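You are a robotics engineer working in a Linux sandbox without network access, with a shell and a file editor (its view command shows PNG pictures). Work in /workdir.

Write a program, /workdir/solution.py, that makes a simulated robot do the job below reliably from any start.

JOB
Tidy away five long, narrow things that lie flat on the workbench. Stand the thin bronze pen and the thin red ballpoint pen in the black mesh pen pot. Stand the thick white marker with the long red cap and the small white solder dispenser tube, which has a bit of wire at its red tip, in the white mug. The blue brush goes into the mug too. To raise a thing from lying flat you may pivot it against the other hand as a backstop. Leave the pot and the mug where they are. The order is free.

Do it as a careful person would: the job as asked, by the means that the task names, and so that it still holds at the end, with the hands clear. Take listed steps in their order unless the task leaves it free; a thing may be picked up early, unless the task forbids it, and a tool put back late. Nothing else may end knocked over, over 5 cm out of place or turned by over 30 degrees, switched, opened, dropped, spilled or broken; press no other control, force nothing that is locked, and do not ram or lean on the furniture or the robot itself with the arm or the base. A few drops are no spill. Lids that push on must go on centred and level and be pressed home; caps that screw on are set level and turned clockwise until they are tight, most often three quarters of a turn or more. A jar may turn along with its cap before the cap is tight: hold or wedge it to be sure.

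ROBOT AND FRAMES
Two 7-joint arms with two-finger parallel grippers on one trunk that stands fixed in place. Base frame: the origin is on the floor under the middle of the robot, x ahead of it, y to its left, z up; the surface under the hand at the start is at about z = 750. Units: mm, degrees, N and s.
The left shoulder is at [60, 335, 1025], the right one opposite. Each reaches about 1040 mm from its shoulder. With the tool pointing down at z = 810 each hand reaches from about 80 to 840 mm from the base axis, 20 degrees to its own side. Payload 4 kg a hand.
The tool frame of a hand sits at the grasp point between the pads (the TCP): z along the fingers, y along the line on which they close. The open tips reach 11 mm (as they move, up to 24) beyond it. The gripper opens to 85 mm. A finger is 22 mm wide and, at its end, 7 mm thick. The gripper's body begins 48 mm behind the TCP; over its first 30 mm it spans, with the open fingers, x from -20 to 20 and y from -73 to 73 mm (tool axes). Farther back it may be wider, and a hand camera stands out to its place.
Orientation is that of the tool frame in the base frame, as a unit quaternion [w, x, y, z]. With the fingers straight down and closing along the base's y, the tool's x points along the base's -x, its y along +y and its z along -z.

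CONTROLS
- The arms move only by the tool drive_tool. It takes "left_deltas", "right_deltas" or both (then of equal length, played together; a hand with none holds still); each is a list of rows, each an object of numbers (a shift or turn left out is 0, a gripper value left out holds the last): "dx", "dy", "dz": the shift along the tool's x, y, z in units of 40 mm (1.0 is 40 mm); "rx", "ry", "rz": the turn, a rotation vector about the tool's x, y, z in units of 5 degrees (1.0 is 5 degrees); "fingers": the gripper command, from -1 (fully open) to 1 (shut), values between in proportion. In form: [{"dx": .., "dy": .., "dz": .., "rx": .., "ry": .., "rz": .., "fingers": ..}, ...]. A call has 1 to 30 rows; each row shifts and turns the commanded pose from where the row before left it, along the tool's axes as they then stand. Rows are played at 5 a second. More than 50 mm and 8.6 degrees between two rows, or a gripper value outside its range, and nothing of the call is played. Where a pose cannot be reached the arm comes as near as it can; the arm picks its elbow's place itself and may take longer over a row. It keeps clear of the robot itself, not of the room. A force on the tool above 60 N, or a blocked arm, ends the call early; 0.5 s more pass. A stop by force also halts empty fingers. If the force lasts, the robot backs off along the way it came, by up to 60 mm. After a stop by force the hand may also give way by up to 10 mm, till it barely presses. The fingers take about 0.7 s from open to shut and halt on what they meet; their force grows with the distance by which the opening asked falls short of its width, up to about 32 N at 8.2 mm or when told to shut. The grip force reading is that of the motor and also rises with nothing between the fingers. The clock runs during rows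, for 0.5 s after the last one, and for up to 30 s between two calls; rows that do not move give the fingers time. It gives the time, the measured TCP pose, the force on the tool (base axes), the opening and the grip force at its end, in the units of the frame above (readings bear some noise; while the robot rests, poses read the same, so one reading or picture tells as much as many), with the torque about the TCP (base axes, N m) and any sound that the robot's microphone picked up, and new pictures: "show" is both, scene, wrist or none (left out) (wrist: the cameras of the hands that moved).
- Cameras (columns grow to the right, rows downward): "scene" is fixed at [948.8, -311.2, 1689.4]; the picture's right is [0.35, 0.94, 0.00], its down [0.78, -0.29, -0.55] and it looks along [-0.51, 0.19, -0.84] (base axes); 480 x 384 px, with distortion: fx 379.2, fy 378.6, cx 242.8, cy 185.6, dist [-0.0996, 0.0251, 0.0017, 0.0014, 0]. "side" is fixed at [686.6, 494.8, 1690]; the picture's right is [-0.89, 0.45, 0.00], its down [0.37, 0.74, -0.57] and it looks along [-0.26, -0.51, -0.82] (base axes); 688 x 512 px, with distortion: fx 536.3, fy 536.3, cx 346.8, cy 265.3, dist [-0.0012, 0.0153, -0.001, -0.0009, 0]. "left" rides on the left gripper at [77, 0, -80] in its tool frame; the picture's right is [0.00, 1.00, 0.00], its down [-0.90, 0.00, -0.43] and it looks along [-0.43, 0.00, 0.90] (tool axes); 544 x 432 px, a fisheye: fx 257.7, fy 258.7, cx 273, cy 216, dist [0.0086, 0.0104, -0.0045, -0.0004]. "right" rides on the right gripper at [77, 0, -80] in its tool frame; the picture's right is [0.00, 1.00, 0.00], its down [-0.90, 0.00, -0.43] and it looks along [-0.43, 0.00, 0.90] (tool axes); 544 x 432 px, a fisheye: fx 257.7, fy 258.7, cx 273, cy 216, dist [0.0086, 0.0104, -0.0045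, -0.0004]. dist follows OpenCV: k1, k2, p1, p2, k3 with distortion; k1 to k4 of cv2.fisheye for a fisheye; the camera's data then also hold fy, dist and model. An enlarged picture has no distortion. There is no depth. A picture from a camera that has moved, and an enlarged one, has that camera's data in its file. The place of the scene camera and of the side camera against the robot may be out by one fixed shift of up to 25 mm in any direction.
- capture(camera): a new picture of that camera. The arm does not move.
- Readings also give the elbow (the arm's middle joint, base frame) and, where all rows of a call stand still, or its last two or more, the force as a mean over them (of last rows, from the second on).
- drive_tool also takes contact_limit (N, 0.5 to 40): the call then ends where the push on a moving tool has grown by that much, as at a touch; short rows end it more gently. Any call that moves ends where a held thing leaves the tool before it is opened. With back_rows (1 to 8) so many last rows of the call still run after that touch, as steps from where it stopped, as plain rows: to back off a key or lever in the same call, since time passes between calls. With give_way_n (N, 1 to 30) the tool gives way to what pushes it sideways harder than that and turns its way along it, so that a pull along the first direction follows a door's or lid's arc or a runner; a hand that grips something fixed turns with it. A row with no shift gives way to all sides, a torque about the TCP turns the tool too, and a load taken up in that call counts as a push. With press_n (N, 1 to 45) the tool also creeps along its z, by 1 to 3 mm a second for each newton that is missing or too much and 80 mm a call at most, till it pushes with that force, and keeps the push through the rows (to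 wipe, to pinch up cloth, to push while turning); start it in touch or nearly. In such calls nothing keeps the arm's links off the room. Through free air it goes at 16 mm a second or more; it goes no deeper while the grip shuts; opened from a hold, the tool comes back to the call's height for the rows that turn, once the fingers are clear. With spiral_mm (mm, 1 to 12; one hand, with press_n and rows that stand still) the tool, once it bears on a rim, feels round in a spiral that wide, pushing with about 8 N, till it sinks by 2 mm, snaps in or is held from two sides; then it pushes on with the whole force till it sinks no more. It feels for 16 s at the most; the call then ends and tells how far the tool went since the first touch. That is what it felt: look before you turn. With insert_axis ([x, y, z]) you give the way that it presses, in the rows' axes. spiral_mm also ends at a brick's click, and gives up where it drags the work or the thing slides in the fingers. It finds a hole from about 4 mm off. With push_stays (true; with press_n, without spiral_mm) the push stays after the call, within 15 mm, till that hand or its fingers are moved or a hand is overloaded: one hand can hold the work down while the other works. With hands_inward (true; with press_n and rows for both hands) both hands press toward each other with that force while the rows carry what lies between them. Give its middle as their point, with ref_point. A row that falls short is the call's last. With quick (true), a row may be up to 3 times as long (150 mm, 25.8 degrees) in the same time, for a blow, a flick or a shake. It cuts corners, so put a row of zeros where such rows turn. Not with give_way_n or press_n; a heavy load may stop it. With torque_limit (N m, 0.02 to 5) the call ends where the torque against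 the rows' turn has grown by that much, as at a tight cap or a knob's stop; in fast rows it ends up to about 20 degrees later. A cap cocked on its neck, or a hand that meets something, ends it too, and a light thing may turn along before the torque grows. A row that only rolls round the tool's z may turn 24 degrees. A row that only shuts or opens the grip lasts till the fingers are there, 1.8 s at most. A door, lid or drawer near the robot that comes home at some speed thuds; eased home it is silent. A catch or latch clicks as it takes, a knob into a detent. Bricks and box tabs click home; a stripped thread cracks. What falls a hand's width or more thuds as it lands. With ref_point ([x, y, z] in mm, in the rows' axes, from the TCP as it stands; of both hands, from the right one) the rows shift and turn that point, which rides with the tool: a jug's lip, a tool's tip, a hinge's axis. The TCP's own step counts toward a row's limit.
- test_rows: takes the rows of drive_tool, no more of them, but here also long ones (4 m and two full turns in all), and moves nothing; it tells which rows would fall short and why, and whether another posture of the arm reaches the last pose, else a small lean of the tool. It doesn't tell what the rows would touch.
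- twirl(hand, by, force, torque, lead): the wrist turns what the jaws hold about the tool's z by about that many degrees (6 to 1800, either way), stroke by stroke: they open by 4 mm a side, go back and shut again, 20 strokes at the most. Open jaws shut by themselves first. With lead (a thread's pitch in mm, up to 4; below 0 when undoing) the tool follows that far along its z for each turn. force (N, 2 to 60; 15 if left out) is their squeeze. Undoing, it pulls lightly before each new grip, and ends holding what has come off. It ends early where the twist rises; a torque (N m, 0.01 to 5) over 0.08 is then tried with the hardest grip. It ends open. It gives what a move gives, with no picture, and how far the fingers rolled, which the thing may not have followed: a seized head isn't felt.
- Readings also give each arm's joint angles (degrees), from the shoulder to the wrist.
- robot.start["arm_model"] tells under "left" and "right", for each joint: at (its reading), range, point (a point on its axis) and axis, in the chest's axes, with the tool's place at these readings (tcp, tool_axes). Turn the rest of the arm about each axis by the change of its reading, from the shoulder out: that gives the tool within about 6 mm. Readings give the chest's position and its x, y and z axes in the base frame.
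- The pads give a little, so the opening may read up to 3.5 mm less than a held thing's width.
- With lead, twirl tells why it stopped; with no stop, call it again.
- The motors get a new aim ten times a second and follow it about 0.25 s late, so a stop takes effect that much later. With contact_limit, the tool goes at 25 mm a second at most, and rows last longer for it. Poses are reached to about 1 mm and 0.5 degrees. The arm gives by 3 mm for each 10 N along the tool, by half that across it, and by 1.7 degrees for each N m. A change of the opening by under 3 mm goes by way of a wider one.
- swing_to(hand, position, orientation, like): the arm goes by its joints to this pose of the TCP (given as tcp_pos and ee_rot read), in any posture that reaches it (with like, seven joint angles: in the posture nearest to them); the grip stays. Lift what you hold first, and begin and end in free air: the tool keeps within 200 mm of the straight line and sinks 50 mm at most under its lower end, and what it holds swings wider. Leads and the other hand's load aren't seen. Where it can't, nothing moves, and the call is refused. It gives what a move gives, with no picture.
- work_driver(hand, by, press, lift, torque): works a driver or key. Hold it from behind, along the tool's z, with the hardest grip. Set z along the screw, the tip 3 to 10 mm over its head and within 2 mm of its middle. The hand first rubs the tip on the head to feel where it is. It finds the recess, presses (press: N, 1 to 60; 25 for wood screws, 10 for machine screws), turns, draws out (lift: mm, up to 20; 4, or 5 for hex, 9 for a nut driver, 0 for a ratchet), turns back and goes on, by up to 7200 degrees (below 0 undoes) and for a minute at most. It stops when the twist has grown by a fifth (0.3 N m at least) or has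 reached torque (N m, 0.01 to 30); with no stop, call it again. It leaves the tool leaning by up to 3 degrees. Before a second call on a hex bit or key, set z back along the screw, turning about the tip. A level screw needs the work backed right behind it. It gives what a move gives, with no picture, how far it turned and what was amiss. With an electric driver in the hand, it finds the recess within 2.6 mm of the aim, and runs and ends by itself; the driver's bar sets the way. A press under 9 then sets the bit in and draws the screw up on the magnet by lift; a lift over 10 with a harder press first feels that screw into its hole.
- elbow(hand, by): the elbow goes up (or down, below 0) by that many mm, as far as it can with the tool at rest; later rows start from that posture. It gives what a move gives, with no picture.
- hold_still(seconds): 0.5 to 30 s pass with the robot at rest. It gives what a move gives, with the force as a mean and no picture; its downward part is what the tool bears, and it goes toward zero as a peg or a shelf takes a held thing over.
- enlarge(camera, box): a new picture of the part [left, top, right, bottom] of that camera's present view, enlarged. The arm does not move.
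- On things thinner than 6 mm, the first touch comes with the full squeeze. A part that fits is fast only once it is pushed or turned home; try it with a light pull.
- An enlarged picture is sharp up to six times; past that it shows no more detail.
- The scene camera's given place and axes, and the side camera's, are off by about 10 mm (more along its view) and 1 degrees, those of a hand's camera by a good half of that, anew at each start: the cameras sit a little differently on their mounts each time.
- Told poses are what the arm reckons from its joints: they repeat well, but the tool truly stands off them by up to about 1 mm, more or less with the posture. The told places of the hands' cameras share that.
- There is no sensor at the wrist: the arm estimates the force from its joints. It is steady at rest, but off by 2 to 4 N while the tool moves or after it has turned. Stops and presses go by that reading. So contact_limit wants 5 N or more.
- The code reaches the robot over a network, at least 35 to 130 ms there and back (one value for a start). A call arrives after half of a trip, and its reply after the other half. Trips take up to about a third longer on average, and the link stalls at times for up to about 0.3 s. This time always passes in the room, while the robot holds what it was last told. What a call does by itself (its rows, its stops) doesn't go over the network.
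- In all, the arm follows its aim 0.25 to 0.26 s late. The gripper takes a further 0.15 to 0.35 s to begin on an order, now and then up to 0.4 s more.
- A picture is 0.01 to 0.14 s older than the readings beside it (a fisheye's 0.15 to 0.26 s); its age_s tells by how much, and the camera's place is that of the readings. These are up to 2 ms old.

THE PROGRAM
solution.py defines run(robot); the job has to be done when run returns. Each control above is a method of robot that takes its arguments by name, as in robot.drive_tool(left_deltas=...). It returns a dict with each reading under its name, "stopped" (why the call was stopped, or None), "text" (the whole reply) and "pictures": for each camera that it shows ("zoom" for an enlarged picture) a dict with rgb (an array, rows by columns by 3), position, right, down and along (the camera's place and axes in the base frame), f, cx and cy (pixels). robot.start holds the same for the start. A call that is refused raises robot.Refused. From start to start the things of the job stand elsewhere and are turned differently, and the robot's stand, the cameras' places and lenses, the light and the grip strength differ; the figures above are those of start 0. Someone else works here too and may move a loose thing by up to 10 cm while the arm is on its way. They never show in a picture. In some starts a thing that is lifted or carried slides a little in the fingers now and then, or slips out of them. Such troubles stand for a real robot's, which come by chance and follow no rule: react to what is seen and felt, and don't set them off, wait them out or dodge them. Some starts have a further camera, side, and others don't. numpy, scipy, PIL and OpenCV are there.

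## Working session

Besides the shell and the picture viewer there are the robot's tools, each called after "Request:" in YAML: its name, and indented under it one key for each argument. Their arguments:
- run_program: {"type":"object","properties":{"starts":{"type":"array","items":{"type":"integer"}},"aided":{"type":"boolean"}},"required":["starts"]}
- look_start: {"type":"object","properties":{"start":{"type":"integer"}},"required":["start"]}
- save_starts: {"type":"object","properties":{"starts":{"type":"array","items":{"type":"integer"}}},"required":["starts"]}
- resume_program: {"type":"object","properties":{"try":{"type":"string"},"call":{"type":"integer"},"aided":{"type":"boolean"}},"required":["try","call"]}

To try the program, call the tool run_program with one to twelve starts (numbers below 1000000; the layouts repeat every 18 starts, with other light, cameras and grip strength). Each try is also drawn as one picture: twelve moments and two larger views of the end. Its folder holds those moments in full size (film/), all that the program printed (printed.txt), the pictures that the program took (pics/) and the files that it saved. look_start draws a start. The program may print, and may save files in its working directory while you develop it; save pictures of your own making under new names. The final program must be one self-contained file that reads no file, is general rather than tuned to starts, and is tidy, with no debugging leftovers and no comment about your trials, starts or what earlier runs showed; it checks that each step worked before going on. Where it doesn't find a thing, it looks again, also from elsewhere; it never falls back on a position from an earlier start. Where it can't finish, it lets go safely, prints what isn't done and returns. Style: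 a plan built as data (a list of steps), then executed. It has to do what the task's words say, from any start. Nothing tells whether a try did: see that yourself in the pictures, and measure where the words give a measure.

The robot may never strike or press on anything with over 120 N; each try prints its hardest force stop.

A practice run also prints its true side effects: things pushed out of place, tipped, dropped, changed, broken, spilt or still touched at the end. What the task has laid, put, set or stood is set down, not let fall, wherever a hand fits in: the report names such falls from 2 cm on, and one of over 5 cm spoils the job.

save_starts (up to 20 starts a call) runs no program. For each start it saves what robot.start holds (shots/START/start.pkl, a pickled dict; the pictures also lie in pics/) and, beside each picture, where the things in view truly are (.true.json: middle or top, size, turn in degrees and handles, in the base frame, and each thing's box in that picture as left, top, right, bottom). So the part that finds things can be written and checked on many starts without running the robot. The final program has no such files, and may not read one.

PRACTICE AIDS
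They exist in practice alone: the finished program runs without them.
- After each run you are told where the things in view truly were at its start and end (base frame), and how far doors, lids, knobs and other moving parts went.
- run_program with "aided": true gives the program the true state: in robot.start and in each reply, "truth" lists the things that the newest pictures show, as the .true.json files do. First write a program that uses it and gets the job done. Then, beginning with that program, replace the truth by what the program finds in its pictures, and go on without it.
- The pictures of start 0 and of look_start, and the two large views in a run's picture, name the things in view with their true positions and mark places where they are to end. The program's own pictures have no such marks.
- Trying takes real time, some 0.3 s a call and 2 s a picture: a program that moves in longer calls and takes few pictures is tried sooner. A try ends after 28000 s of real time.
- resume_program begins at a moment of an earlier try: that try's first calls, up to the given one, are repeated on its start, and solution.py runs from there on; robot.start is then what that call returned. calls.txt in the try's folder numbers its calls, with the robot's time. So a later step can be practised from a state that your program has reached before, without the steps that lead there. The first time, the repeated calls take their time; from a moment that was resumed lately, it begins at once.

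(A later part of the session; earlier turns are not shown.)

View /workdir/v/a.png

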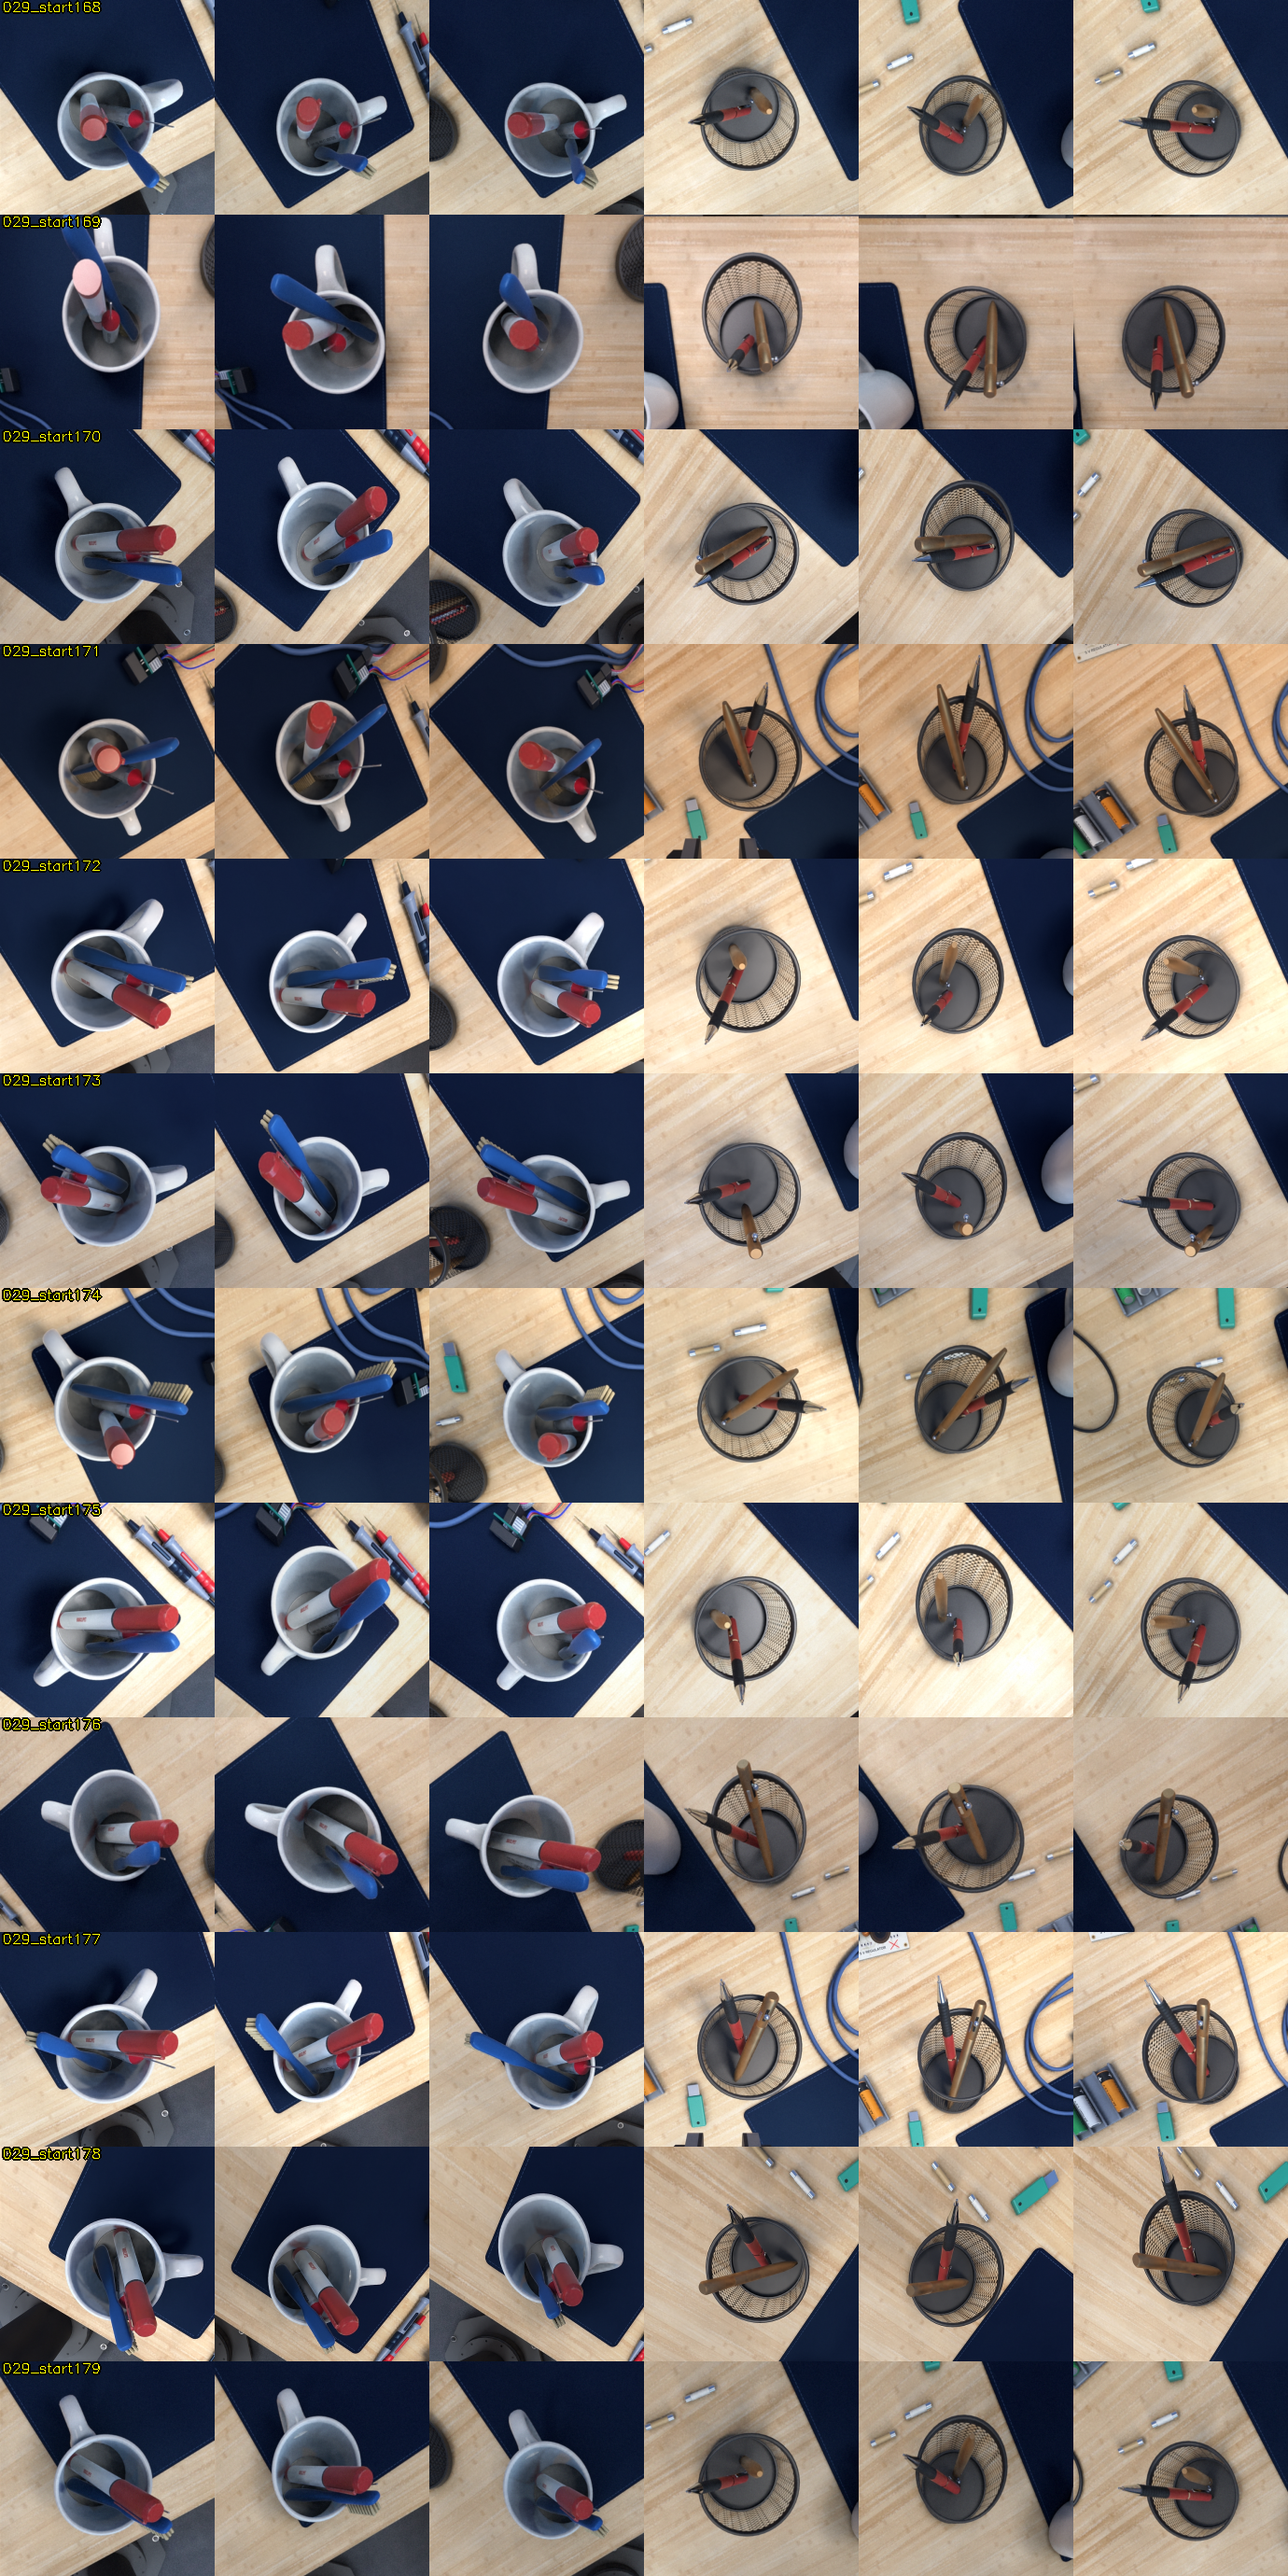

